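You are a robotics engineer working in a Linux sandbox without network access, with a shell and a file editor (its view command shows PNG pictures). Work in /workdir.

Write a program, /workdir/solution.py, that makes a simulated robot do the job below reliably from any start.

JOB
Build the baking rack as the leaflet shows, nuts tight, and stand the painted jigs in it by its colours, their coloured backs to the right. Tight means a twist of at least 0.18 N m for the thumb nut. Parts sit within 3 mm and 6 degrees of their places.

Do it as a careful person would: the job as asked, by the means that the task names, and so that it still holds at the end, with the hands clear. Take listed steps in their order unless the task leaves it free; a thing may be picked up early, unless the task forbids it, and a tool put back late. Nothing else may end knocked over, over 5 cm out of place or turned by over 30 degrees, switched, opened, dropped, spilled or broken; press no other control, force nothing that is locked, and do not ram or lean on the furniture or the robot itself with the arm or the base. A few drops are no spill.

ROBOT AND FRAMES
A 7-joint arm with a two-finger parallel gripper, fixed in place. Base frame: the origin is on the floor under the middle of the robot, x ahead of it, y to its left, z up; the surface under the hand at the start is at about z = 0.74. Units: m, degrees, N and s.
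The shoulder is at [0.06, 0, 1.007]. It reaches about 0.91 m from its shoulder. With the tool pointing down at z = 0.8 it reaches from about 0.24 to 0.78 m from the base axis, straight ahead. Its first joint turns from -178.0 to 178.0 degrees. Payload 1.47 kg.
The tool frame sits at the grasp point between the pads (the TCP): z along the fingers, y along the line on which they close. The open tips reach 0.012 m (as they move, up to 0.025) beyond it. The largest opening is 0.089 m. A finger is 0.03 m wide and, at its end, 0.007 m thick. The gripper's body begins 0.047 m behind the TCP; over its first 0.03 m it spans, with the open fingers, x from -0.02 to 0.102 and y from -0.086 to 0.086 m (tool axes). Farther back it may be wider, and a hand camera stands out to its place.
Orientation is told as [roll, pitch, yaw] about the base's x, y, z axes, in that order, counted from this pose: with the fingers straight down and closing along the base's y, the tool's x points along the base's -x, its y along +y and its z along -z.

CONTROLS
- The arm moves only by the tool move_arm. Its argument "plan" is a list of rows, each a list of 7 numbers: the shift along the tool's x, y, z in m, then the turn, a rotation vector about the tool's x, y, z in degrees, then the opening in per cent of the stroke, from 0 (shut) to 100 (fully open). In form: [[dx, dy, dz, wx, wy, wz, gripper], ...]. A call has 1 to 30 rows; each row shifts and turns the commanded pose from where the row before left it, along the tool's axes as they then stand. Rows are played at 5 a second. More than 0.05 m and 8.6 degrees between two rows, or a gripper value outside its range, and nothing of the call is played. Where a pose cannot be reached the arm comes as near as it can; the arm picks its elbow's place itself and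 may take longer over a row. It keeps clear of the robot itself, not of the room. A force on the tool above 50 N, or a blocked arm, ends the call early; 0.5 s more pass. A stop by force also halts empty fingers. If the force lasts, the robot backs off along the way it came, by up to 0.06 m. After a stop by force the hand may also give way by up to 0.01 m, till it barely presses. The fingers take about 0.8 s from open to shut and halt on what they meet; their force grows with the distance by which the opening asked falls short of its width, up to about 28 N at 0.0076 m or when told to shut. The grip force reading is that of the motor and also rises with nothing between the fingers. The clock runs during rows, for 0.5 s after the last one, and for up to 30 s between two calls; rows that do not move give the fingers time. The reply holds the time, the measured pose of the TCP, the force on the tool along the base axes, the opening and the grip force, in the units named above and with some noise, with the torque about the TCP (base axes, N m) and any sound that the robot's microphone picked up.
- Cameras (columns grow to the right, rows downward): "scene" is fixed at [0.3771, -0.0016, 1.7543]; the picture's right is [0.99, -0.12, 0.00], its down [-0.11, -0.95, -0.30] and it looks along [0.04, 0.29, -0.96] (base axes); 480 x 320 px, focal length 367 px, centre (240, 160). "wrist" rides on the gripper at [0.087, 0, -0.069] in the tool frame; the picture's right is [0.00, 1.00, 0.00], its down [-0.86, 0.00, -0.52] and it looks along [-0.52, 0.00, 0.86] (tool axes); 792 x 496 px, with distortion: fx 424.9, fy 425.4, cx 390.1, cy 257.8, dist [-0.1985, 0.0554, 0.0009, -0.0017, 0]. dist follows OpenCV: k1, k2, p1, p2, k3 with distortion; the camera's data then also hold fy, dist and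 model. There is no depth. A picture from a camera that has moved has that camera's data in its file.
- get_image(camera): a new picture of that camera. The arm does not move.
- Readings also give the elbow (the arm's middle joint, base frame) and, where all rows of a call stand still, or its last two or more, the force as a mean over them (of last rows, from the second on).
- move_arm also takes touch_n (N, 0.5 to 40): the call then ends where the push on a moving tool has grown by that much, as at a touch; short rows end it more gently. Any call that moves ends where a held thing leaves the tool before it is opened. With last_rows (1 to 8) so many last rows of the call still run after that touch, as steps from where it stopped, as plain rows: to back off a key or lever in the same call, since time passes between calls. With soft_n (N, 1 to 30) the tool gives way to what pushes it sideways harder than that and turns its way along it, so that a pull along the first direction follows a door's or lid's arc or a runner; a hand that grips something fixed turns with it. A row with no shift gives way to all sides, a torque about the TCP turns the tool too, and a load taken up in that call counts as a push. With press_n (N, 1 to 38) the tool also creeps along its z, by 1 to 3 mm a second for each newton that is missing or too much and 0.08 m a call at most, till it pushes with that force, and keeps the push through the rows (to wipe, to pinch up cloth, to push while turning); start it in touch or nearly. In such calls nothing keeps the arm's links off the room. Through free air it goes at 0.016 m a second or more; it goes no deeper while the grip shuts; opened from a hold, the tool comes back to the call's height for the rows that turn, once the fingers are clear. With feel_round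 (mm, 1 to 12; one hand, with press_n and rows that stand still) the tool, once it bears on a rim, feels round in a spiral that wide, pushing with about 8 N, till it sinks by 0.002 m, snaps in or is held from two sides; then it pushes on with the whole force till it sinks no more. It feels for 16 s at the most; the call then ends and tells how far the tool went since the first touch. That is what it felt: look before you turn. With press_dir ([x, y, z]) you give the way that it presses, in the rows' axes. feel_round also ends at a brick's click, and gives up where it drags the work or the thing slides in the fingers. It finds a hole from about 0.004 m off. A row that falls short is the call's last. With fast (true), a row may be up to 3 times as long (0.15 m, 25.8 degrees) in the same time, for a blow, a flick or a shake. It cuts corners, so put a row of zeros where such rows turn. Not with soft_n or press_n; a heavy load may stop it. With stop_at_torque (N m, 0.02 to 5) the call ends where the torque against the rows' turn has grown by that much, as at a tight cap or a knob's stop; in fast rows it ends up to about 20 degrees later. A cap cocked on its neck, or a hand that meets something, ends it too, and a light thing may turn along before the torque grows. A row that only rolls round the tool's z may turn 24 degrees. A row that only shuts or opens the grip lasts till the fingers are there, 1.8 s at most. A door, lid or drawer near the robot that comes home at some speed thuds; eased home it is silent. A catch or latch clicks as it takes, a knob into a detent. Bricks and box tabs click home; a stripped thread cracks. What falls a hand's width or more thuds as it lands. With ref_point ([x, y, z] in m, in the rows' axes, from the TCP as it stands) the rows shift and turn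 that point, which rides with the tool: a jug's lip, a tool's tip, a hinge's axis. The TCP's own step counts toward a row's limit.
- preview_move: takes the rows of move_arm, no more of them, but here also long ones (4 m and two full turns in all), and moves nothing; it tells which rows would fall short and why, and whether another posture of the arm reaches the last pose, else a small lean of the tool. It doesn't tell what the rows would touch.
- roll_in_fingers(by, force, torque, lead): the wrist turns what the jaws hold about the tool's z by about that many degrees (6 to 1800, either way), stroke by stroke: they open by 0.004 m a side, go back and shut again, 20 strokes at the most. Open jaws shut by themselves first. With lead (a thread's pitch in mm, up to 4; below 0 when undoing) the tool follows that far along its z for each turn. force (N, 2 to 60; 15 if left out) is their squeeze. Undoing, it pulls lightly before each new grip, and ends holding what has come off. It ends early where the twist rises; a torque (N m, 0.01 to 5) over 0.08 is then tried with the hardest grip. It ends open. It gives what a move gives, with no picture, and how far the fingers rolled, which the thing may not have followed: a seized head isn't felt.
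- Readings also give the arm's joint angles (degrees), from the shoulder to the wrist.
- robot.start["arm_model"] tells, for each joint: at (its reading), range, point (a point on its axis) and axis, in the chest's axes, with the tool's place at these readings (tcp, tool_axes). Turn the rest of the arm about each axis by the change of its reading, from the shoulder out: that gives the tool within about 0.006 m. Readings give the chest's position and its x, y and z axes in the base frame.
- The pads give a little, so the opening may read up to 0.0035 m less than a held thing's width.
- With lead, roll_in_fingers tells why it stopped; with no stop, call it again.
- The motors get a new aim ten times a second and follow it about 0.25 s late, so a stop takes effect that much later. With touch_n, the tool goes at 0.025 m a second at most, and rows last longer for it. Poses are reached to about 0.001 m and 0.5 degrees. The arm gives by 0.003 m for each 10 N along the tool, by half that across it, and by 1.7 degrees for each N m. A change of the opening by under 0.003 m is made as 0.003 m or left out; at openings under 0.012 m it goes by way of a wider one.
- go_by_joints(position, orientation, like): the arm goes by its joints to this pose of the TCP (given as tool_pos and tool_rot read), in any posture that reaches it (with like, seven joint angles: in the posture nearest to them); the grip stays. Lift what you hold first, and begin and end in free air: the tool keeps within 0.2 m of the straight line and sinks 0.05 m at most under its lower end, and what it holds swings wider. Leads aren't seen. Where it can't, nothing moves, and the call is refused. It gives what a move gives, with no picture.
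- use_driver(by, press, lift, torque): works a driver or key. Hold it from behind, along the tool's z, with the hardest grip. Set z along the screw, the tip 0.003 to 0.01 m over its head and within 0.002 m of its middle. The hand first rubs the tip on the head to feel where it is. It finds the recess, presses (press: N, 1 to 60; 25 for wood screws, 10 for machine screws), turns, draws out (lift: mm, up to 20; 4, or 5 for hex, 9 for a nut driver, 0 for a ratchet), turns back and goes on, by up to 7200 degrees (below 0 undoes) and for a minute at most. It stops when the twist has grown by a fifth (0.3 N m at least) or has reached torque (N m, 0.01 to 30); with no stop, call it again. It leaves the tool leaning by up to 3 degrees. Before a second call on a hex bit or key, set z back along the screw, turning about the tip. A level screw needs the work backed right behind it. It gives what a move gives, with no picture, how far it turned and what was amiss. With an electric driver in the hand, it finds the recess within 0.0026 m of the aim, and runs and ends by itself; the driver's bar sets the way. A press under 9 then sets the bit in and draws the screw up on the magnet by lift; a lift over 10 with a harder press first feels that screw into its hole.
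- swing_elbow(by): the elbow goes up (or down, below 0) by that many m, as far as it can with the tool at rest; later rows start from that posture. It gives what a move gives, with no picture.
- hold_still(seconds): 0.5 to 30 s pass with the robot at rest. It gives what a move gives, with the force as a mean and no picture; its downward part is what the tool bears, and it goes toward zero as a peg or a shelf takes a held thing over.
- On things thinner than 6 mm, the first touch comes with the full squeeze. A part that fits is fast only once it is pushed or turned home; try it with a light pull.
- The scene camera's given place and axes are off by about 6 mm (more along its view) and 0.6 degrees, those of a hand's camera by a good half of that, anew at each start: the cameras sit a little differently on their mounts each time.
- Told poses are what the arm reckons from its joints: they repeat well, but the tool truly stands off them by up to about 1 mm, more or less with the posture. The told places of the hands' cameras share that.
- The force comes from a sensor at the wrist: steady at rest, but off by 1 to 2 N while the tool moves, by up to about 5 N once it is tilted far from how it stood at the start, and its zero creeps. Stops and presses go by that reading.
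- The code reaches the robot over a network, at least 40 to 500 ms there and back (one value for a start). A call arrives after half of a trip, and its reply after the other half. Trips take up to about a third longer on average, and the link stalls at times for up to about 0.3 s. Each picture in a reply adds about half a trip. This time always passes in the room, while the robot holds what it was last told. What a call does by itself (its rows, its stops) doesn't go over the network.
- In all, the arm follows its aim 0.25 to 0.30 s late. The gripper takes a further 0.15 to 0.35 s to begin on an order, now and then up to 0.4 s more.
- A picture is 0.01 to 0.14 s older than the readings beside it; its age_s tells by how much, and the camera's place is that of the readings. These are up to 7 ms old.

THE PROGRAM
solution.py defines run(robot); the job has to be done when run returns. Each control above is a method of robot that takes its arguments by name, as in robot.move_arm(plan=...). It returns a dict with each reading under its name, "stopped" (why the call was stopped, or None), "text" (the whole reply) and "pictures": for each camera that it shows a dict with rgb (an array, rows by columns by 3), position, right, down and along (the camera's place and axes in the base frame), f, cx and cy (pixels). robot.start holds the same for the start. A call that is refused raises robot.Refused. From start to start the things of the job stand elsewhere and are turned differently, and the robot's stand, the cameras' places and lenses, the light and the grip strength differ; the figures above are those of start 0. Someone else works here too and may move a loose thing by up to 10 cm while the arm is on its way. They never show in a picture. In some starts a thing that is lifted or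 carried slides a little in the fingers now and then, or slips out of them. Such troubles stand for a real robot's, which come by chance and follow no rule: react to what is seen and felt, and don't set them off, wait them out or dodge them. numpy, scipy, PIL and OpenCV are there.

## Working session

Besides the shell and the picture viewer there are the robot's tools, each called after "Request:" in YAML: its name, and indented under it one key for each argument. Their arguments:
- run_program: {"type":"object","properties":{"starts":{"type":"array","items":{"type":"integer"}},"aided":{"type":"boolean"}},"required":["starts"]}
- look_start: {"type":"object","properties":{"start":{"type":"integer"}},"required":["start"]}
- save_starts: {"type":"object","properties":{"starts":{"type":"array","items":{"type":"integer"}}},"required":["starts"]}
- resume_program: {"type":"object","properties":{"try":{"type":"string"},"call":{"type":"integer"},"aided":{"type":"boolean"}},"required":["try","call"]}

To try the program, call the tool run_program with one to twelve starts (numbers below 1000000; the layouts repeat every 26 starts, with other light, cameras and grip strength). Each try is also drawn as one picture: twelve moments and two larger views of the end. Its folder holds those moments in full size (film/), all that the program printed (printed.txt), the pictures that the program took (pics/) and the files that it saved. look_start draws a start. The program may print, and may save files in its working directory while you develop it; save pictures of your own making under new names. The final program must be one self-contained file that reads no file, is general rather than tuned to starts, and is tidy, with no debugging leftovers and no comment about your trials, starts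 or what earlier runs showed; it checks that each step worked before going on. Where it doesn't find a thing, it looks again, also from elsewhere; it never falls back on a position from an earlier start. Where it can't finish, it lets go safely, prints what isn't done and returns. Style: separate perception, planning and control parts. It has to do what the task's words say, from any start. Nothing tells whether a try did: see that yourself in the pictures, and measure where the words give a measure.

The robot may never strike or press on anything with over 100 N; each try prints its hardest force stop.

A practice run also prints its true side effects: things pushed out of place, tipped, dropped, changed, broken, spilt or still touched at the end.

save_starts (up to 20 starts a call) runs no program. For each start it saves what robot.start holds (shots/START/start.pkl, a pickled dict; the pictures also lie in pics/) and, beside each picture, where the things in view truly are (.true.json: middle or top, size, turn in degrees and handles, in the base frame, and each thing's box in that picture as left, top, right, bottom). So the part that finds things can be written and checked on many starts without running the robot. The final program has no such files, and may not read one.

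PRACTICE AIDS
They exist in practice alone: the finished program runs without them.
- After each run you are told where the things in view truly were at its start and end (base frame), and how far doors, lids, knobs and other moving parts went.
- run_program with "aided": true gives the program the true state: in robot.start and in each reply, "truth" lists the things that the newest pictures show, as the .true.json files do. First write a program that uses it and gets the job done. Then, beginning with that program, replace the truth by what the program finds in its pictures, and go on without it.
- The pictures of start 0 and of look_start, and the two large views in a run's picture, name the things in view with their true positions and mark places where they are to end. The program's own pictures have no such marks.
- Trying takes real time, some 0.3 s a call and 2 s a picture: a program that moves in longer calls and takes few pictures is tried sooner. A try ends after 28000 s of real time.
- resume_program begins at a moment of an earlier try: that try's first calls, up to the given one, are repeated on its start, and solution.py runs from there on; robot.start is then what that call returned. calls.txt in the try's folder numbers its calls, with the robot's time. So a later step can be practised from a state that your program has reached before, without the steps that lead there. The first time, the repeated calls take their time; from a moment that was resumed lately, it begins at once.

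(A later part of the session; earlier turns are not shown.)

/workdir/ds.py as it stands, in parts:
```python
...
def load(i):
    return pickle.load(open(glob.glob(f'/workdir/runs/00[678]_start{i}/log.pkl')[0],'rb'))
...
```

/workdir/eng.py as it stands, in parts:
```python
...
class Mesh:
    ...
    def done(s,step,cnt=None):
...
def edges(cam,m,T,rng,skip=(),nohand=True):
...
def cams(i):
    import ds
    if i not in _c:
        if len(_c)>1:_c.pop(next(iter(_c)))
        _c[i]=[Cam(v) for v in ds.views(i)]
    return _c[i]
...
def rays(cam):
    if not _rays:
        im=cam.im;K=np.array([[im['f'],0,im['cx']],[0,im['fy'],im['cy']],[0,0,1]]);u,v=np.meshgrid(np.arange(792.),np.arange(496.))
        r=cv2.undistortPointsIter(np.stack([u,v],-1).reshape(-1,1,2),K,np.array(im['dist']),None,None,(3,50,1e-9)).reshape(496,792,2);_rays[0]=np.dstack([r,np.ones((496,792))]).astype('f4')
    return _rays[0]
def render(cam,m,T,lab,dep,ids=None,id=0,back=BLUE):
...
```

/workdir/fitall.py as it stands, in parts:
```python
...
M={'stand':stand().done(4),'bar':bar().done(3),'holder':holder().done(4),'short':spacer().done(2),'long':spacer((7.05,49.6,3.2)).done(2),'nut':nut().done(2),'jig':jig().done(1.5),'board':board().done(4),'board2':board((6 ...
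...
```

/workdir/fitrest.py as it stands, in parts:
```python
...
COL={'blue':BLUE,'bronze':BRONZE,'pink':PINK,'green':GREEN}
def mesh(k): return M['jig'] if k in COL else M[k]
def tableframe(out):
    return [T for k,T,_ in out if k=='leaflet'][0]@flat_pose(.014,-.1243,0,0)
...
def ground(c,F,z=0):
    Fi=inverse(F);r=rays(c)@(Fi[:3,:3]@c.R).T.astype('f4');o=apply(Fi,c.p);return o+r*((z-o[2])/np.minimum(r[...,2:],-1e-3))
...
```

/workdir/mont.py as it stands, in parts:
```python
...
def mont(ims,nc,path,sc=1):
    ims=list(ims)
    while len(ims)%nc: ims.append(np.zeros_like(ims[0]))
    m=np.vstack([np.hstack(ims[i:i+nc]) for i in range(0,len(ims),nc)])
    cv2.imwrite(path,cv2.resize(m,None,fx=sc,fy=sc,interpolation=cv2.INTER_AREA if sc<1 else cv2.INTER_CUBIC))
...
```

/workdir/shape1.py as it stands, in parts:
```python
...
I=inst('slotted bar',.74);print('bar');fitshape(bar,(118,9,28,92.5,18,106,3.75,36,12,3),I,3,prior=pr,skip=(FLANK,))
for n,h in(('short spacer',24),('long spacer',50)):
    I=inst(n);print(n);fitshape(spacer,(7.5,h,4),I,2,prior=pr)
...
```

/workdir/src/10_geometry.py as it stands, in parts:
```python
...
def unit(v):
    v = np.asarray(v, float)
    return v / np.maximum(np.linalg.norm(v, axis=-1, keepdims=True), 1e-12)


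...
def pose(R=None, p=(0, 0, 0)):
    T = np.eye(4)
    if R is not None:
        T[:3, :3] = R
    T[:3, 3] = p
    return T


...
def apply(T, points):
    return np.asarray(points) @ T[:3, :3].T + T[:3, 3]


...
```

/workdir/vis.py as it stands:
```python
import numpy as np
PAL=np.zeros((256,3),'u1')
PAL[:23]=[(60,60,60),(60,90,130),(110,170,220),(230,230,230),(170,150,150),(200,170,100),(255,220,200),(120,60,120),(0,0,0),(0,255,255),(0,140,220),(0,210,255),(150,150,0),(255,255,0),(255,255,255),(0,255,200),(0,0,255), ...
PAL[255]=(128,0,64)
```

View /workdir/v/a.png

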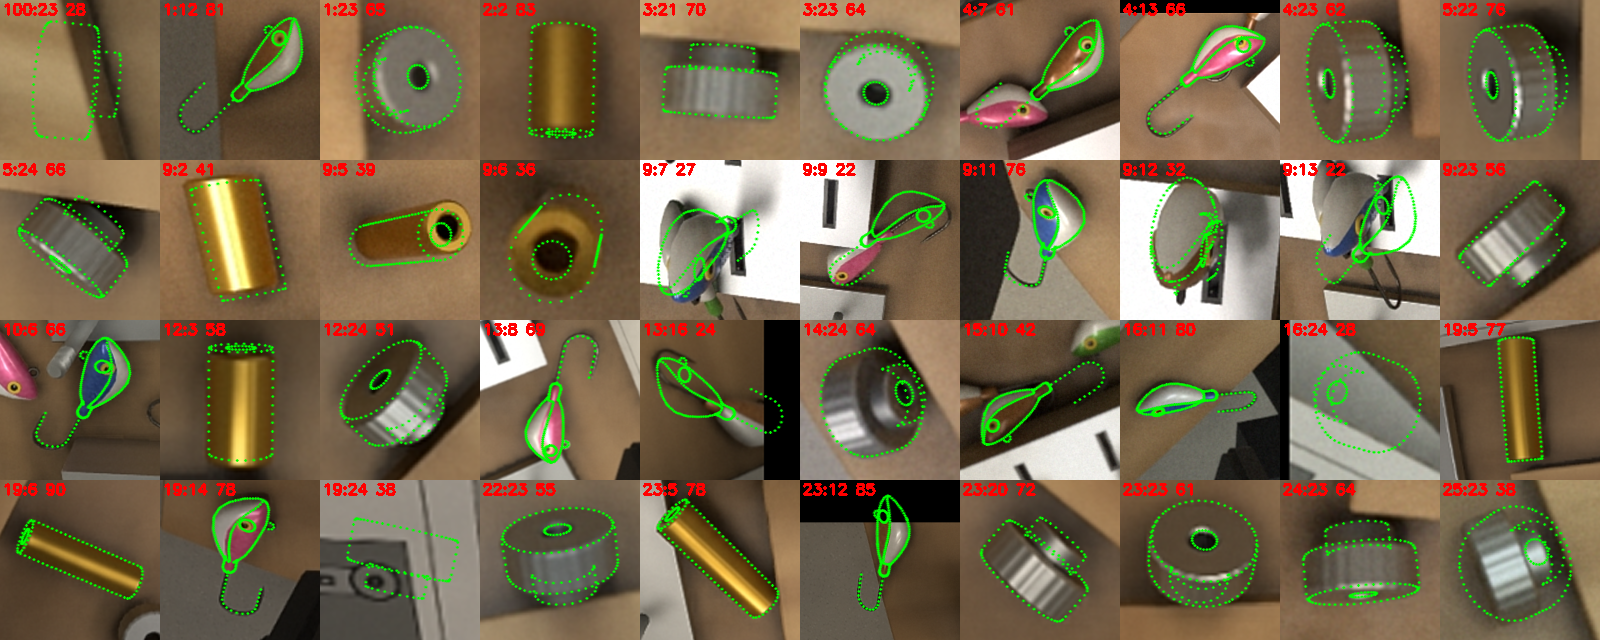

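```bash
cd /workdir
mkdir -p data; cat > labels.py <<'E'
from fitrest import *
import os
BAD={100:[23],16:[24],19:[24],25:[23],9:[2,7,9,13,12],13:[16]}
ANY=22
PEGBOX=Mesh().box(56,117,12,55,ANY,ANY).done(50)
BACKSIDE=Mesh().box(212,85,0,1,ANY,ANY,(0,86)).done(50)
def finger_mask(cs):
    g=np.array([cv2.GaussianBlur(c.rgb.astype('f4').mean(2),(0,0),.5) for c in cs]);hi=np.percentile(g,70,axis=0)
    core=(hi<62).astype('u1');core[:280]=0;core=cv2.morphologyEx(core,cv2.MORPH_OPEN,np.ones((5,5)));n,lb=cv2.connectedComponents(core);core=np.isin(lb,[k for k in set(lb[-1]) if k]).astype('u1')
    core=cv2.morphologyEx(core,cv2.MORPH_CLOSE,np.ones((9,9)));k=lambda n:np.ones((n,n))
    fi=cv2.erode(core,k(5)).astype('f4');fo=1-cv2.dilate(core,k(7)).astype('f4');B=lambda a:cv2.GaussianBlur(a,(0,0),3)+1e-9;m=g.mean(0).astype('f4')
    mid=.5*(B(m*fi)/B(fi)+B(m*fo)/B(fo));return (fi>0)|((fo==0)&(m<mid))
def label(c,out,bad=(),fm=None):
    F=tableframe(out);g=ground(c,F);lab=np.full((496,792),TABLE,'u1');u,v=g[...,0],g[...,1]
    lab[(u<-.324)|(v<-.25)|(u>.38)|(v>.125)&(u>-.23)|(v>.27)]=ANY;lab[(u<-.345)|(v<-.27)&(u<.5)]=REST
    dep=np.full((496,792),9,'f4');ids=np.full((496,792),255,'u1')
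    for n,(k,T,sc) in enumerate(out):
        if n in bad: continue
        if k=='board2':
            if sc>.15: render(c,M[k],T,lab,dep,ids,n);render(c,PEGBOX,T,lab,dep)
            else: render(c,Mesh().box(90,150,0,55,ANY,ANY),T,lab,dep)
        else: render(c,mesh(k),T,lab,dep,ids,n,COL.get(k,BLUE))
    for n in bad:
        k,T,_=out[n];Xc=(T[:3,3]-c.p)@c.R;r=rays(c);lab[np.linalg.norm(np.cross(unit(r),Xc),axis=2)<(.047 if k in COL else .022)]=255
    if fm is None:
        c.f;lab[cv2.dilate(c.dark.astype('u1'),np.ones((7,7)))>0]=255;fm=cv2.erode(c.dark.astype('u1'),np.ones((3,3)))>0
    lab[fm]=FINGER;return lab
def go(i,out,bad):
    cs=cams(i);op=[c for c in cs if c.width>.088];fm=finger_mask(op)
    for n,c in enumerate(cs): np.savez(f'data/{i}_{n}.npz',rgb=c.rgb,lab=label(c,out,bad,fm if c.width>.088 else None))
if __name__=='__main__':
    import multiprocessing as mp,sys
    A=pickle.load(open(sys.argv[1],'rb'))
    mp.Pool(2).starmap(go,[(i,A[i],BAD.get(i,()) if sys.argv[1]=='fit2.pkl' else ()) for i in A],1)
E
time OMP_NUM_THREADS=1 OPENBLAS_NUM_THREADS=1 timeout 570 python labels.py fit2.pkl; ls data | wc -l; df -h /workdir | tail -1
cat > t.py <<'E'
import numpy as np,mont
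from vis import PAL
ims=[]
for k in('15_3','22_7','18_12'):
    d=np.load(f'data/{k}.npz');a=d['rgb'][:,:,::-1];ims+=[a,PAL[d['lab']]//2+a//2]
mont.mont(ims,2,'v/a.png')
E
python t.py
```

```text
482
/dev/vda        252G  3.1G   79G   4% /
real	1m56.913s
user	3m46.300s
sys	0m2.056s
```

View /workdir/v/a.png

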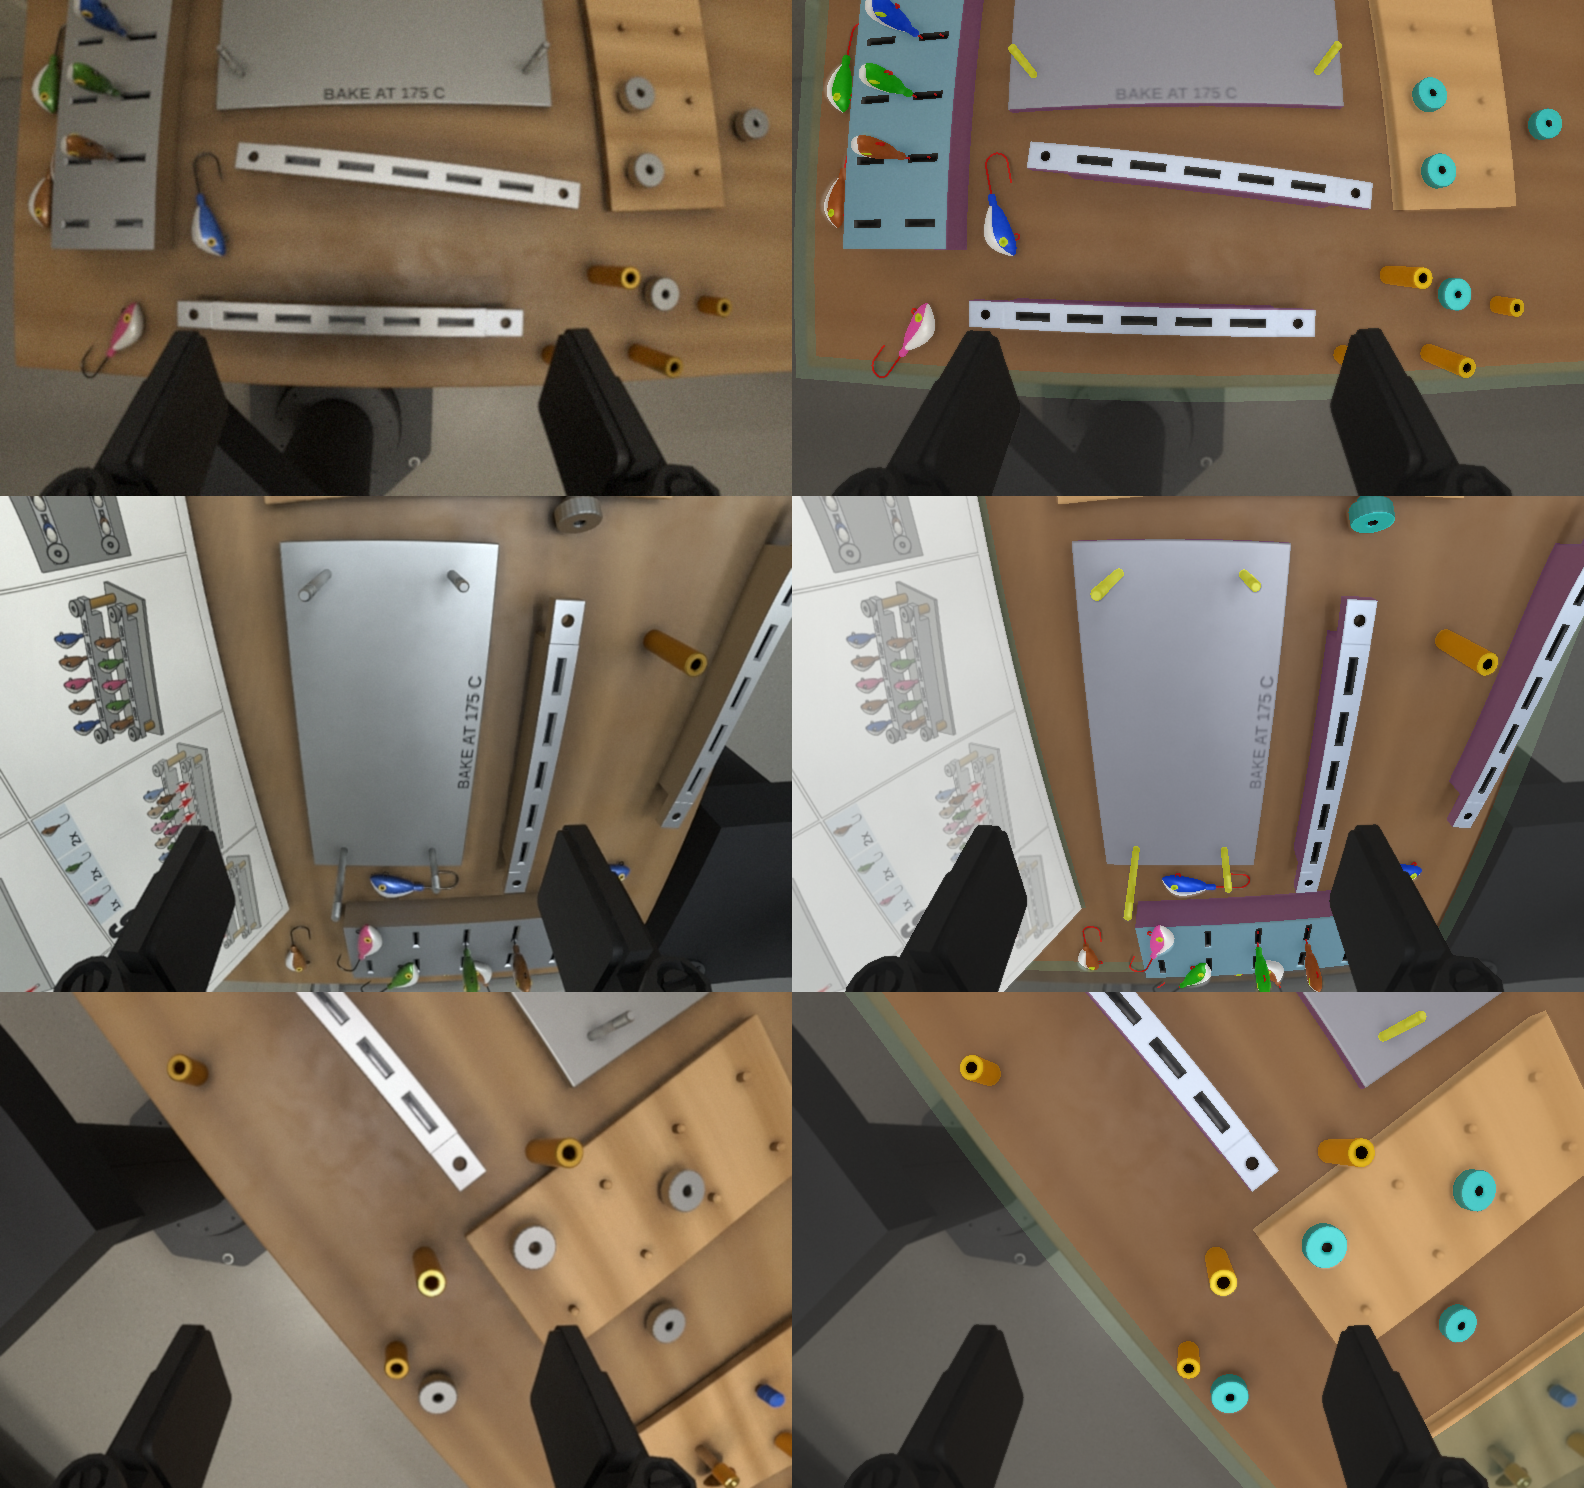

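```bash
cd /workdir; cat > train.py <<'E'
import os,sys
os.environ['OPENBLAS_NUM_THREADS']='1';os.environ['OMP_NUM_THREADS']='1'
import numpy as np,cv2,glob,pickle,time
cv2.setNumThreads(1)
from scipy.linalg.blas import sgemm
W_=(8,16,24,28,28);NC=22;HEAD=16;f4=np.float32
def prep(rgb):
    a=np.log(rgb.astype(f4)+16);l=a.mean(-1);return np.stack([(l-4.6)*1.5,(a[...,0]-a[...,2])*2-.5,(2*a[...,1]-a[...,0]-a[...,2])*3],-1)
def shapes():
    S={'c0':(27,W_[0])}
    for k in range(1,5): S[f'd{k}']=(4*W_[k-1],W_[k]);S[f'c{k}']=(9*W_[k],W_[k])
    for k in(3,2,1): S[f'u{k}']=(W_[k+1],W_[k]);S[f'e{k}']=(9*W_[k],W_[k])
    S['u0']=(W_[1],4*HEAD);S['s0']=(W_[0],HEAD);S['o']=(HEAD,NC);return S
def init():
    r=np.random.default_rng(0);P={}
    for k,(a,b) in shapes().items(): P[k]=(r.normal(size=(a,b))*np.sqrt((.4 if k[0] in'ce' and k!='c0' else 1.2)/a)).astype(f4);P[k+'b']=np.zeros(b,f4)
    return P
def rows3(x):
    B,H,W,C=x.shape;p=np.zeros((H+2,B,W+2,C),f4);p[1:-1,:,1:-1]=x.transpose(1,0,2,3)
    return np.ascontiguousarray(np.lib.stride_tricks.as_strided(p,(H+2,B,W,3*C),p.strides)).reshape(-1,3*C)
def conv(x,w):
    B,H,W,C=x.shape;r=rows3(x);n=B*H*W;s=B*W;w=w.reshape(3,3*C,-1);o=r[:n]@w[0]
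    for k in(1,2): sgemm(1.,w[k].T,r[k*s:k*s+n].T,1.,o.T,overwrite_c=1)
    return o.reshape(H,B,W,-1).transpose(1,0,2,3),r
def convb(g,w,r,need=True):
    B,H,W,D=g.shape;n=B*H*W;s=B*W;gt=np.ascontiguousarray(g.transpose(1,0,2,3)).reshape(n,D);gw=np.vstack([r[k*s:k*s+n].T@gt for k in range(3)])
    if not need: return None,gw
    return conv(g,np.ascontiguousarray(w.reshape(3,3,-1,D)[::-1,::-1].transpose(0,1,3,2)).reshape(9*D,-1))[0],gw
def s2d(x): B,H,W,C=x.shape;return x.reshape(B,H//2,2,W//2,2*C).transpose(0,1,3,2,4).reshape(B,H//2,W//2,4*C)
def d2s(x): B,H,W,C=x.shape;return x.reshape(B,H,W,2,C//2).transpose(0,1,3,2,4).reshape(B,2*H,2*W,C//4)
def mm(x,w): return (x.reshape(-1,x.shape[-1])@w).reshape(*x.shape[:-1],-1)
def up(x): return x.repeat(2,1).repeat(2,2)
def down(g): g=g[:,::2]+g[:,1::2];return g[:,:,::2]+g[:,:,1::2]
def relu(x): return np.maximum(x,0,out=x)
def fl(x): return x.reshape(-1,x.shape[-1])
def csum(g): g=fl(g);return np.ones(len(g),f4)@g
def forward(P,x,sel=None):
    K={};y,K['rc0']=conv(x,P['c0']);a=[relu(np.ascontiguousarray(y)+P['c0b'])]
    def res(h,n):
        y,K['r'+n]=conv(h,P[n]);K['h'+n]=h;o=h+y;o+=P[n+'b'];K['o'+n]=relu(o);return o
    for k in range(1,5):
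        K[f's{k}']=s2d(a[-1]);a.append(res(relu(mm(K[f's{k}'],P[f'd{k}'])+P[f'd{k}b']),f'c{k}'))
    b=a[4]
    for k in(3,2,1):
        K[f'b{k}']=b;b=res(relu(up(mm(b,P[f'u{k}'])+P[f'u{k}b'])+a[k]),f'e{k}')
    K['b0']=b;h=fl(d2s(mm(b,P['u0'])+P['u0b']));a0=fl(a[0])
    if sel is not None: h=h[sel];a0=a0[sel]
    h=relu(h+a0@P['s0']);K.update(a=a,h=h,a0=a0);return h@P['o']+P['ob'],K
def backward(P,K,g,sel):
    G={};a=K['a'];G['o']=K['h'].T@g;G['ob']=csum(g);g=(g@P['o'].T)*(K['h']>0);G['s0']=K['a0'].T@g;G['s0b']=0*P['s0b']
    full=np.zeros((a[0].size//W_[0],HEAD),f4);full[sel]=g;g0=g@P['s0'].T;g=s2d(full.reshape(*a[0].shape[:3],HEAD))
    G['u0']=fl(K['b0']).T@fl(g);G['u0b']=csum(g);g=mm(g,P['u0'].T);skip={}
    def res(g,n):
        g=g*(K['o'+n]>0);gx,G[n]=convb(g,P[n],K['r'+n]);G[n+'b']=csum(g);g+=gx;g*=K['h'+n]>0;return g
    for k in(1,2,3):
        skip[k]=g=res(g,f'e{k}');g=down(g);G[f'u{k}']=fl(K[f'b{k}']).T@fl(g);G[f'u{k}b']=csum(g);g=mm(g,P[f'u{k}'].T)
    for k in(4,3,2,1):
        g=res(g+skip[k] if k<4 else g,f'c{k}');G[f'd{k}']=fl(K[f's{k}']).T@fl(g);G[f'd{k}b']=csum(g);g=np.ascontiguousarray(d2s(mm(g,P[f'd{k}'].T)))
    fl(g)[sel]+=g0;g*=a[0]>0;G['c0']=convb(g,P['c0'],K['rc0'],False)[1];G['c0b']=csum(g);return G
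def predict(P,rgb):
    x=prep(np.pad(rgb,((0,0),(4,4),(0,0)),'edge'))[None];z=forward(P,x)[0].reshape(496,800,NC)[:,4:-4];z=np.exp(z-z.max(2,keepdims=True));return z/z.sum(2,keepdims=True)
SETS=np.zeros((256,NC),f4);SETS[np.arange(NC),np.arange(NC)]=1;SETS[22,:4]=1
CW=np.ones(256,f4);CW[[8,9,10,11,12,13,14,15,17,18,19,20]]=3;CW[16]=5;CW[255]=0
FOCUS={0:.3,1:.5,2:.5,3:.5,4:1,5:.7,6:1.3,7:.3,8:1,9:1.3,10:1.5,11:.5,12:1.5,13:.6,14:1.5,16:1,17:.5,18:1,19:.4,20:.4,21:.7,22:.9}
class Data:
    def __init__(s,files):
        s.f=files;s.r=np.random.default_rng();s.pool=[s.load() for _ in range(60)]
    def load(s):
        d=np.load(s.f[s.r.integers(len(s.f))]);rgb,lab=d['rgb'],d['lab'];sub=lab[::3,::3];n=np.bincount(sub.ravel(),minlength=256)
        w=np.zeros(256)
        for k,v in FOCUS.items(): w[k]=v/(n[k]+40)
        p=np.cumsum(w[sub].ravel());i=np.searchsorted(p,s.r.random(200)*p[-1]);return rgb,lab,np.c_[i%sub.shape[1],i//sub.shape[1]]*3
    def crop(s,S):
        r=s.r;rgb,lab,pts=s.pool[r.integers(len(s.pool))];c=pts[r.integers(200)]+r.uniform(-.35,.35,2)*S
        if r.random()<.3:
            A=np.diag([r.choice([-1,1]),1.]) if r.random()<.6 else np.array([[0,r.choice([-1,1])],[r.choice([-1,1]),0.]]);c=np.floor(c)+.5
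        else:
            a=r.uniform(0,6.283);sc=np.exp(r.uniform(-.5,.45));A=sc*np.array([[np.cos(a),-np.sin(a)],[np.sin(a),np.cos(a)]])@np.diag([r.choice([-1,1])*np.exp(r.normal()*.06),1])
        Mx=np.c_[A,c-A@[(S-1)/2,(S-1)/2]];x=cv2.warpAffine(rgb,Mx,(S,S),flags=cv2.INTER_CUBIC|16,borderMode=cv2.BORDER_REPLICATE).astype(f4);y=cv2.warpAffine(lab,Mx,(S,S),flags=cv2.INTER_NEAREST|16,borderValue=255)
        if r.random()<.35: x=cv2.GaussianBlur(x,(0,0),r.uniform(.4,1.2))
        m=x.mean(2,keepdims=True);x=np.maximum(m+(x-m)*f4(r.uniform(.87,1.15)),0)
        x=((x/128)**f4(np.exp(r.normal()*.09)))*(128*np.exp(r.normal()*.2+r.normal(size=3)*[.04,.02,.05])).astype(f4)
        if r.random()<.5: x+=r.standard_normal((S,S,3 if r.random()<.5 else 1),f4)*f4(r.uniform(0,4))
        edge=cv2.morphologyEx(y,cv2.MORPH_GRADIENT,np.ones((5,5)))>0
        return prep(x.clip(0,255)),y,CW[y]*np.where(edge,f4(3),f4(1))
    def batch(s,B,S):
        s.pool[s.r.integers(len(s.pool))]=s.load();return [np.array(v) for v in zip(*[s.crop(S) for _ in range(B)])]
if __name__=='__main__':
    out,minutes,lr0=sys.argv[1],float(sys.argv[2]),float(sys.argv[3]);P=pickle.load(open(sys.argv[4],'rb')) if len(sys.argv)>4 else init()
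    print(sum(v.size for v in P.values()));D=Data(sorted(glob.glob('data/*.npz')));m={k:0*v for k,v in P.items()};v2={k:0*v for k,v in P.items()};t0=time.time();it=0;acc=[];last=t0
    while (f:=(time.time()-t0)/60/minutes)<1:
        x,y,w=D.batch(8,112);y=y.ravel();w=w.ravel();pr=np.minimum(1,w*.1);sel=np.where(D.r.random(len(w),f4)<pr)[0];ws=(w[sel]/pr[sel]);ws/=ws.sum()
        z,K=forward(P,x,sel);p=np.exp(z-z.max(1,keepdims=True));p/=p.sum(1,keepdims=True);q=p*SETS[y[sel]]+f4(1e-12)*SETS[y[sel]];sq=q.sum(1,keepdims=True)
        G=backward(P,K,(p-q/sq)*ws[:,None],sel);it+=1;acc.append(-(np.log(sq[:,0])*ws).sum())
        gn=np.sqrt(sum((g*g).sum() for g in G.values()));cl=min(1,1.5/gn);lr=lr0*min(1,it/200)*(min(1,(1-f)/.6)*.99+.01)
        for k in P:
            g=G[k]*cl;m[k]+=.1*(g-m[k]);v2[k]+=.01*(g*g-v2[k]);P[k]-=(lr*(m[k]/(np.sqrt(v2[k]/(1-.99**it))+1e-7)+.02*P[k])).astype(f4)
        if time.time()-last>120: last=time.time();print(it,round(f,2),np.mean(acc).round(4),round(gn,2),flush=True);acc=[];pickle.dump(P,open(out,'wb'))
    pickle.dump(P,open(out,'wb'));print('done',it,np.mean(acc))
E
cat > t.py <<'E'
from train import *
P=init();x=np.random.randn(2,32,32,3).astype(f4);sel=np.arange(0,2048,3);z,K=forward(P,x,sel);g=np.random.randn(*z.shape).astype(f4);G=backward(P,K,g,sel)
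for k in('c0','d1','c2','c4','u3','e1','u0','s0','e2b'):
    d=np.random.randn(*P[k].shape).astype(f4)*1e-4;Q=dict(P);Q[k]=P[k]+d;R=dict(P);R[k]=P[k]-d
    print(k,((forward(Q,x,sel)[0]-forward(R,x,sel)[0])*g).sum()/2,(G[k]*d).sum())
D=Data(sorted(glob.glob('data/*.npz')));t=time.time()
for _ in range(10):x,y,w=D.batch(8,112)
print((time.time()-t)/10);t=time.time();sel=np.arange(0,8*112*112,4)
for _ in range(10):z,K=forward(P,x,sel);backward(P,K,z,sel)
print((time.time()-t)/10);t=time.time();predict(P,D.pool[0][0]);print(time.time()-t)
E
python t.py
```

```text
c0 0.03820575 0.038256064
d1 0.05288094 0.053208545
c2 0.06432382 0.06479071
c4 0.0053076083 0.005287039
u3 0.002841465 0.0028582085
e1 0.011131484 0.01231464
u0 -0.0036788024 -0.003691975
s0 -0.0210706 -0.02106826
e2b -0.0056374287 -0.0056562545
0.022303390502929687
0.1247114896774292
0.5583798885345459
```

```bash
cd /workdir; nohup python train.py net0.pkl 40 0.004 > train0.log 2>&1 &
cd /workdir
python - <<'E'
import pickle,numpy as np
s=pickle.load(open('/workdir/shots/9/start.pkl','rb'))
print({k:(v if k not in('pictures','text','truth') else '..') for k,v in s.items()})
print({k:v for k,v in s['pictures']['wrist'].items() if k!='rgb'})
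E
cat solution.py | head -40
```

```text
{'stopped': None, 'text': '..', 't': 0.0, 'tool_pos': [0.3908, 0.0274, 1.0518], 'tool_rot': [0.2, 0.0, 0.0], 'contact_force': [0.0, 0.0, 0.0], 'wrist_torque': [0.0, 0.0, 0.0], 'width': 0.0888, 'grasp_force': 0.0, 'joint angles': [73.5, -49.6, -45.9, 127.6, -33.0, 91.3, -141.2], 'elbow': [0.0391, -0.202, 1.225], 'chest position': [-0.0, 0.0, 1.0069], 'chest axes': [[1.0, 0.0, 0.0], [0.0, 1.0, 0.0], [0.0, 0.0, 1.0]], 'pictures': '..', 'arm_model': {'at': [73.51, -49.64, -45.85, 127.59, -32.99, 91.27, -141.15], 'range': [[-175.0, 175.0], [-116.0, 118.0], [-175.0, 175.0], [-3.0, 181.0], [-175.0, 175.0], [-95.0, 178.0], [-175.0, 175.0]], 'point': [[0.06, 0.0, 0.0], [0.06, 0.0, 0.0], [-0.0034, -0.2141, 0.1897], [0.0395, -0.2021, 0.2176], [0.3314, -0.0214, 0.2912], [0.3314, -0.0214, 0.2912], [0.3907, 0.0267, 0.1945]], 'axis': [[0.0, 0.0, 1.0], [-0.9589, 0.2839, 0.0], [-0.2163, -0.7307, 0.6476], [-0.536, 0.6433, 0.5468], [0.7786, 0.627, 0.0255], [-0.6273, 0.7788, 0.0029], [0.0007, 0.0043, -1.0]], 'slides': [False, False, False, False, False, False, False], 'tcp': [0.3908, 0.0274, 0.0447], 'tool_axes': [[-1.0, 0.0, -0.0007], [0.0, 1.0, 0.0043], [0.0007, 0.0043, -1.0]]}}
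{'position': array([0.3045, 0.0277, 1.1209]), 'right': array([0.0016, 1.    , 0.0043]), 'down': array([ 0.8551, -0.0036,  0.5185]), 'along': array([ 0.5185,  0.0029, -0.855 ]), 'f': 424.9, 'cx': 390.1, 'cy': 257.8, 'fy': 425.4, 'dist': array([-0.1985,  0.0554,  0.0009, -0.0017,  0.    ]), 'model': 'radial', 'age_s': 0.026}
import sys,os,time
sys.path.insert(0,'/workdir')
from base import *
def run(robot):
    a=Arm(robot);k=Kin(robot.start);log=[]
    sc=robot.start['pictures']['scene'];C=np.array(sc['position']);r,dn,al=[np.array(sc[x]) for x in('right','down','along')]
    def goj(p,R):
        try: a.take(robot.go_by_joints(position=list(map(float,p)),orientation=R2rpy(R).tolist()));return True
        except robot.Refused as e: print('refused',e);return False
    def pic(c):
        log.append((a.d,robot.get_image(camera=c)['pictures'][c]))
    def grip(g):
        a.grip=g;a.take(robot.move_arm(plan=[[0,0,0,0,0,0,g]]));a.take(robot.hold_still(seconds=0.6))
    Z=-r
    for dist,off,xs in ((0.5,0.14,[-dn,al,-al]),(0.25,0.03,[-dn,-al])):
      for X in xs:
        R=np.c_[X,np.cross(Z,X),Z];u,s,v=np.linalg.svd(R);R=u@v
        if goj(C+al*dist+Z*off,R):
            grip(100);pic('scene');grip(20);pic('scene')
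    print(len(log))
    c=np.array([0.619,0.372,0.745]);p,R=look_pose(c,0.16,48+90,75)
    goj(p+[0,0,0.15],R);a.go(p+[0,0,0.03],R)
    for g in (100,80,60,45,30,20,10,0):
        grip(g);pic('wrist');print(g,a.d['width'],a.d['grasp_force'])
    R=rz(48+90)@R0
    for g,tl in ((0,0),(20,0),(45,0),(100,0),(20,15),(20,30),(20,45),(20,60),(20,-15)):
        a.grip=g;Rt=rz(48+180)@ry(tl)@R0
        a.go([0.6,0.355,0.80],Rt);a.go([0.6,0.355,0.78])
        a.go([0.6,0.355,0.74],touch_n=2,step=0.002);d=a.take(robot.hold_still(seconds=0.5))
        print(g,tl,d['tool_pos'],d['contact_force'],d['width'])
        a.go([0.6,0.355,0.80])
    pickle.dump(log,open('log.pkl','wb'))
```

```bash
cd /workdir; cat > src/00_head.py <<'E'
"""Builds the baking rack and stands the painted jigs in it.

Perception: a small network labels the pixels of the wrist camera's pictures, and models of the
parts are fitted to the labelled regions.
Planning: grasps, places and routes are enumerated and tried against the arm's reach and the things
that were seen.
Control: guarded moves pick each part up, seat it and check the result.

Lengths are in metres unless they are marked as millimetres; angles are in degrees. A pose is a
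4 x 4 matrix.
"""

import base64
import itertools
from dataclasses import dataclass, field

import cv2
import numpy as np
from scipy.spatial.transform import Rotation

E
cat > src/20_shapes.py <<'E'
# ======================================================================================
# Models of the things (dimensions in millimetres)
# ======================================================================================

# What a pixel can show, one bit each.
(FLOOR, TABLE, WOOD, PAPER, PLATE, HOLDER_TOP, BAR_TOP, FLANK, HOLE, STUD, BRASS, BRASS_END, KNURL,
 NUT_TOP, BELLY, EYE, WIRE, BLUE, BRONZE, PINK, GREEN, FINGER) = (1 << bit for bit in range(22))
COLOURS = {"blue": BLUE, "bronze": BRONZE, "pink": PINK, "green": GREEN}
PAINT = BLUE | BRONZE | PINK | GREEN

PLATE_HEIGHT = 8
STUD_X = 106
BAR_HEIGHT, EAR_THICKNESS, BAR_WIDTH = 28, 10, 18
BAR_SLOTS = (-72, -36, 0, 36, 72)
HOLDER_HEIGHT = 30
HOLDER_SLOTS = tuple(itertools.product((-22, 22), (-92, -46, 0, 46, 92)))
NUT_HEIGHT, NUT_WIDTH = 15, 25
SPACER_WIDTH = 14
JIG_THICKNESS = 12
JIG_HEAD = np.array([-4.5, 0, 23]) * MM          # where a jig's head is thickest
JIG_HOOK = np.array([4, 0, -38.5]) * MM          # the lowest point of its hook
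JIG_IN_SLOT = pose(rot(Y, -7), np.array([-9, 0, 14]) * MM)     # seen from the mouth of the slot


def circle(radius, z, centre=(0, 0), count=20):
    angles = np.arange(count) * 2 * np.pi / count
    return np.column_stack([centre[0] + radius * np.cos(angles),
                            centre[1] + radius * np.sin(angles), np.full(count, z)])


def rectangle(half_x, half_y, z, centre=(0, 0)):
    return np.array([[centre[0] + a * half_x, centre[1] + b * half_y, z]
                     for a, b in ((1, -1), (1, 1), (-1, 1), (-1, -1))], float)


class Shape:
    """A surface of labelled faces. The labels in `body` together make up its silhouette."""

    def __init__(self, name, body=0):
        self.name, self.body = name, body
        self.faces, self.face_labels, self.edges = [], [], []
        self.boxes = []                           # (pose, half sizes) of its large blocks
        self.wire = np.zeros((0, 3))

    def loft(self, rings, labels):
        """Joins rings that run anticlockwise, from the bottom to the top."""
        rings = np.array(rings, float) * MM
        rows, count = len(rings) - 1, rings.shape[1]
        labels = np.broadcast_to(np.reshape(labels, (rows, -1)), (rows, count))
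        onward = np.roll(rings, -1, axis=1)
        quads = np.stack([rings[:-1], onward[:-1], onward[1:], rings[1:]], axis=2)
        normals = unit(np.cross(quads[:, :, 2] - quads[:, :, 0], quads[:, :, 3] - quads[:, :, 1]))
        self.faces += list(quads.reshape(-1, 4, 3))
        self.face_labels += list(labels.ravel())

        def side(i, j):
            return normals[i, j], labels[i, j], quads[i, j].mean(axis=0)

        for i, j in itertools.product(range(rows), range(count)):
            self.edges.append((rings[i, j], rings[i + 1, j], side(i, j), side(i, j - 1)))
            if i:
                self.edges.append((rings[i, j], onward[i, j], side(i, j), side(i - 1, j)))
        return self

    def block(self, half_x, half_y, bottom, top, top_label, side_label=0):
        self.solid((0, 0, (bottom + top) / 2), (half_x, half_y, (top - bottom) / 2))
        return self.loft([rectangle(0, 0, bottom), rectangle(half_x, half_y, bottom),
                          rectangle(half_x, half_y, top), rectangle(0, 0, top)],
                         [side_label, side_label, top_label])

    def solid(self, centre, half_sizes, turn=None):
        self.boxes.append((pose(turn, np.array(centre) * MM), np.array(half_sizes) * MM))
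        return self

    def lathe(self, profile, labels, centre=(0, 0), count=20):
        return self.loft([circle(radius, z, centre, count) for radius, z in profile], labels)

    def patch(self, rim, label, hole=False):
        """A flat outline that has `label` inside it or, if it is a hole, around it."""
        rim = np.array(rim, float) * MM
        middle = rim.mean(axis=0)
        normal = unit(np.cross(rim[1] - rim[0], rim[2] - rim[1]))
        for a, b in zip(rim, np.roll(rim, -1, axis=0)):
            toward = a + b - middle if hole else middle
            self.edges.append((a, b, (normal, label, toward), (normal, 0, toward)))
        return self

    def finish(self, spacing):
        """Samples the edges for fitting, the faces for searching and both for collision checks."""
        starts, ends = (np.array([edge[k] for edge in self.edges]) for k in (0, 1))
        normals, labels, middles = (np.array([[edge[2][k], edge[3][k]] for edge in self.edges])
                                    for k in range(3))
        counts = np.ceil(np.linalg.norm(ends - starts, axis=1) / (spacing * MM) - 1e-6).astype(int)
        index = np.repeat(np.arange(len(counts)), counts)
        shares = np.concatenate([(np.arange(n) + 0.5) / n for n in counts if n])
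        self.points = starts[index] + (ends - starts)[index] * shares[:, None]
        self.tangents = unit(ends - starts)[index]
        self.normals, self.labels = normals[index], labels[index]
        self.inward = unit(middles[index] - self.points[:, None])

        cloud = np.vstack([self.points, self.wire])
        self.cloud = cloud[np.unique(np.round(cloud / (2 * MM)), axis=0, return_index=True)[1]]

        faces, rng = np.array(self.faces), np.random.default_rng(0)
        areas = np.cross(faces[:, 2] - faces[:, 0], faces[:, 3] - faces[:, 1])
        sizes = np.cumsum(np.linalg.norm(areas, axis=1))
        index = np.searchsorted(sizes, (np.arange(100) + 0.5) / 100 * sizes[-1])
        self.marks = np.einsum("nk,nki->ni", rng.dirichlet(np.ones(4), 100), faces[index])
        self.mark_normals, self.mark_labels = unit(areas[index]), np.array(self.face_labels)[index]
        return self

    def outline(self, eye):
        """The edge samples at which a region ends, seen from `eye`.

        Gives their points, their tangents, the directions into the region and its labels."""
        facing = np.einsum("nki,ni->nk", self.normals, unit(eye - self.points))
        side = np.argmax(np.where(self.labels != 0, facing, -1), axis=1)
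        index = np.arange(len(side))
        labels, near, far = self.labels[index, side], facing[index, side], facing[index, 1 - side]
        silhouette = (near > 0) & (far <= 0)
        border = (near > 0.15) & (far > 0) & (self.labels[:, 0] != self.labels[:, 1])
        keep = (silhouette | border) & (labels != 0)
        labels = np.where(silhouette & ((labels & self.body) != 0), self.body, labels)
        along = np.diff(self.wire, axis=0)
        return (np.vstack([self.points[keep], self.wire[1:] - along / 2]),
                np.vstack([self.tangents[keep], unit(along)]),
                np.vstack([self.inward[index, side][keep], np.tile([0.6, 0.8, 0], (len(along), 1))]),
                np.concatenate([labels[keep], np.full(len(along), WIRE)]))


def make_stand():
    """x runs to the right and y to the rear, where the long studs are."""
    shape = Shape("stand").block(124.8, 62.3, 0, 7.7, PLATE)
    for x, (y, top) in itertools.product((-STUD_X, STUD_X), ((36, 78), (-36, 52.2))):
        shape.lathe([(2.9, 8), (2.9, top - 1), (1.9, top), (0, top)], [STUD] * 3, (x, y), 10)
    return shape.finish(3)


def make_bar():
    shape = Shape("bar").block(118, 9.1, BAR_HEIGHT - EAR_THICKNESS, BAR_HEIGHT, BAR_TOP)
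    shape.block(92.5, 9.1, 0, BAR_HEIGHT - EAR_THICKNESS, 0)
    for x in (-STUD_X, STUD_X):
        shape.patch(circle(3.45, BAR_HEIGHT, (x, 0), 12), BAR_TOP, hole=True)
    for x in BAR_SLOTS:
        shape.patch(rectangle(12, 2.9, BAR_HEIGHT, (x, 0)), BAR_TOP, hole=True)
    return shape.finish(3)


def make_holder():
    shape = Shape("holder").block(43.1, 110.1, 0, 30.2, HOLDER_TOP)
    for centre in HOLDER_SLOTS:
        shape.patch(rectangle(12, 2.9, 30.2, centre), HOLDER_TOP, hole=True)
    return shape.finish(3)


def make_peg_board():
    shape = Shape("peg board", WOOD).block(53, 114.5, 0, 12, WOOD, WOOD)
    for centre in itertools.product((-25, 25), (-84, -28, 28, 84)):
        shape.lathe([(2.5, 12), (2.5, 19), (0, 19)], [0, 0], centre, 6)
    return shape.finish(3)


def make_other_board():
    """The board of the other job; what stands on it counts as one block."""
    shape = Shape("other board", WOOD).block(64, 125.5, 0, 12, WOOD, WOOD)
    return shape.block(48, 108, 12, 55, 0).finish(3)


def make_leaflet():
    """Its foot lies along x, and it leans back toward y."""
    lean = rot(X, 60)
    sheet = rectangle(210, 150, 0, (0, 156)) @ lean.T
    shape = Shape("leaflet").patch(sheet, PAPER).loft([sheet, sheet * 0 + sheet.mean(axis=0)], [0])
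    shape.solid(lean @ (0, 156, -3), (211, 156, 3), lean)
    return shape.solid(lean @ (620, 156, -3), (210, 156, 3), lean).finish(5)


def make_spacer(name, length):
    end = length / 2 - 0.2
    profile = [(0, -end), (3.2, -end), (7.05, -end), (7.05, end), (3.2, end), (0, end)]
    shape = Shape(name, BRASS | BRASS_END | HOLE)
    shape.length = length
    return shape.lathe(profile, [HOLE, BRASS_END, BRASS, BRASS_END, HOLE]).finish(2)


def make_nut():
    profile = [(0, -7.4), (2.9, -7.4), (7, -7.4), (7, -2.1), (12.1, -2.1), (12.4, -1.5),
               (12.4, 6.8), (12.1, 7.4), (2.9, 7.4), (0, 7.4)]
    shape = Shape("nut", KNURL | NUT_TOP | HOLE)
    shape.length = NUT_HEIGHT
    return shape.lathe(profile, [HOLE] + [KNURL] * 6 + [NUT_TOP, HOLE], count=24).finish(2.5)


def make_jig():
    """z runs from the hook to the nose, x from the white belly to the coloured back."""
    sections = [                                 # z, back, belly, half thickness, paint line
        (-8.2, -4.2, -4.2, 0, -4.2), (-8.2, -2.1, -6.3, 2.1, -4.2), (-6.7, -1.3, -7.1, 2.9, -4.2),
        (-0.5, -1.4, -7, 2.8, -4.2), (0.5, -0.9, -7.5, 3, -4.2), (5, 1.8, -10.3, 4.3, -4.6),
        (10, 3.55, -12.6, 5.4, -5.3), (16, 5, -14.7, 5.9, -5.8), (22, 6.2, -15.4, 6.1, -5.9),
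        (27, 7.05, -14.2, 6, -5.1), (31, 7, -11.5, 5.4, -3.5), (35, 6.6, -6.8, 4.2, -0.8),
        (38.3, 5.2, -1.3, 2.2, 2.4), (40, 3.25, 3.25, 0, 3.25)]
    rings = []
    for z, back, belly, thickness, line in sections:
        middle, half = (back + belly) / 2, (back - belly) / 2
        edge = np.arccos((line - middle) / max(half, 1e-3))
        angles = np.concatenate([np.linspace(-edge, edge, 11)[:-1],
                                 np.linspace(edge, 2 * np.pi - edge, 11)[:-1]])
        rings.append(np.column_stack([middle + half * np.cos(angles), thickness * np.sin(angles),
                                      np.full(20, z)]))
    labels = np.full((len(rings) - 1, 20), PAINT)
    labels[4:, 10:] = BELLY
    shape = Shape("jig", PAINT | BELLY | EYE).loft(rings, labels)
    for turn in (-90, 90):
        shape.patch(circle(3.4, 5.9, count=10) @ rot(X, turn).T + (0, 0, 28.9), EYE)
    bend = np.radians(np.linspace(180, 360, 12))
    shape.wire = MM * np.vstack([
        np.linspace((-4.2, 0, -9), (-4.4, 0, -29.5), 10)[:-1],
        np.column_stack([4 + 8.4 * np.cos(bend), 0 * bend, -29.5 + 8.4 * np.sin(bend)]),
        np.linspace((12.4, 0, -29.5), (12.4, 0, -15), 7)[1:]])
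    return shape.finish(2.5)


def fingertip(opening):
    """How far the fingers reach beyond the TCP."""
    return float(np.interp(opening, (0.02, 0.03, 0.04, 0.053, 0.07, 0.089),
                           (0.025, 0.0246, 0.0237, 0.0217, 0.018, 0.012)))


def make_open_fingers():
    """The tips of the fully opened fingers, in the tool's frame."""
    shape = Shape("fingers", FINGER)
    for side in (0, 180):
        rings = [rectangle(half, depth, y, (0, -middle)) @ (rot(Z, side) @ rot(X, -90)).T
                 for half, depth, middle, y in ((0, 0, -7, 44.4), (14.3, 17, -6.8, 44.4),
                                                (14.7, 17, -6.1, 46.6), (14.7, 17, -6.1, 52.2),
                                                (0, 0, -7, 52.2))]
        shape.loft(rings, [FINGER] * 4)
    shape.edges = [edge for edge in shape.edges if max(edge[0][2], edge[1][2]) > 0]
    return shape.finish(1.5)


STAND, BAR, HOLDER, PEG_BOARD = make_stand(), make_bar(), make_holder(), make_peg_board()
OTHER_BOARD, LEAFLET, OPEN_FINGERS = make_other_board(), make_leaflet(), make_open_fingers()
LONG_SPACER, SHORT_SPACER = make_spacer("long spacer", 50), make_spacer("short spacer", 24)
NUT, JIG = make_nut(), make_jig()
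SMALL_PARTS = (LONG_SPACER, SHORT_SPACER, NUT, JIG)


@dataclass(eq=False)
class Thing:
    shape: Shape
    pose: np.ndarray
    colour: str = ""
    views: list = field(default_factory=list)     # the pictures that show it where it now is

    @property
    def name(self):
        return f"{self.colour} {self.shape.name}".strip()

    @property
    def centre(self):
        return apply(self.pose, JIG_HEAD) if self.shape is JIG else self.pose[:3, 3]

    @property
    def boxes(self):
        return [(self.pose @ place, half) for place, half in self.shape.boxes]


E
cat train0.log
```

```text
48014
1017 0.05 1.5855 1.23
```

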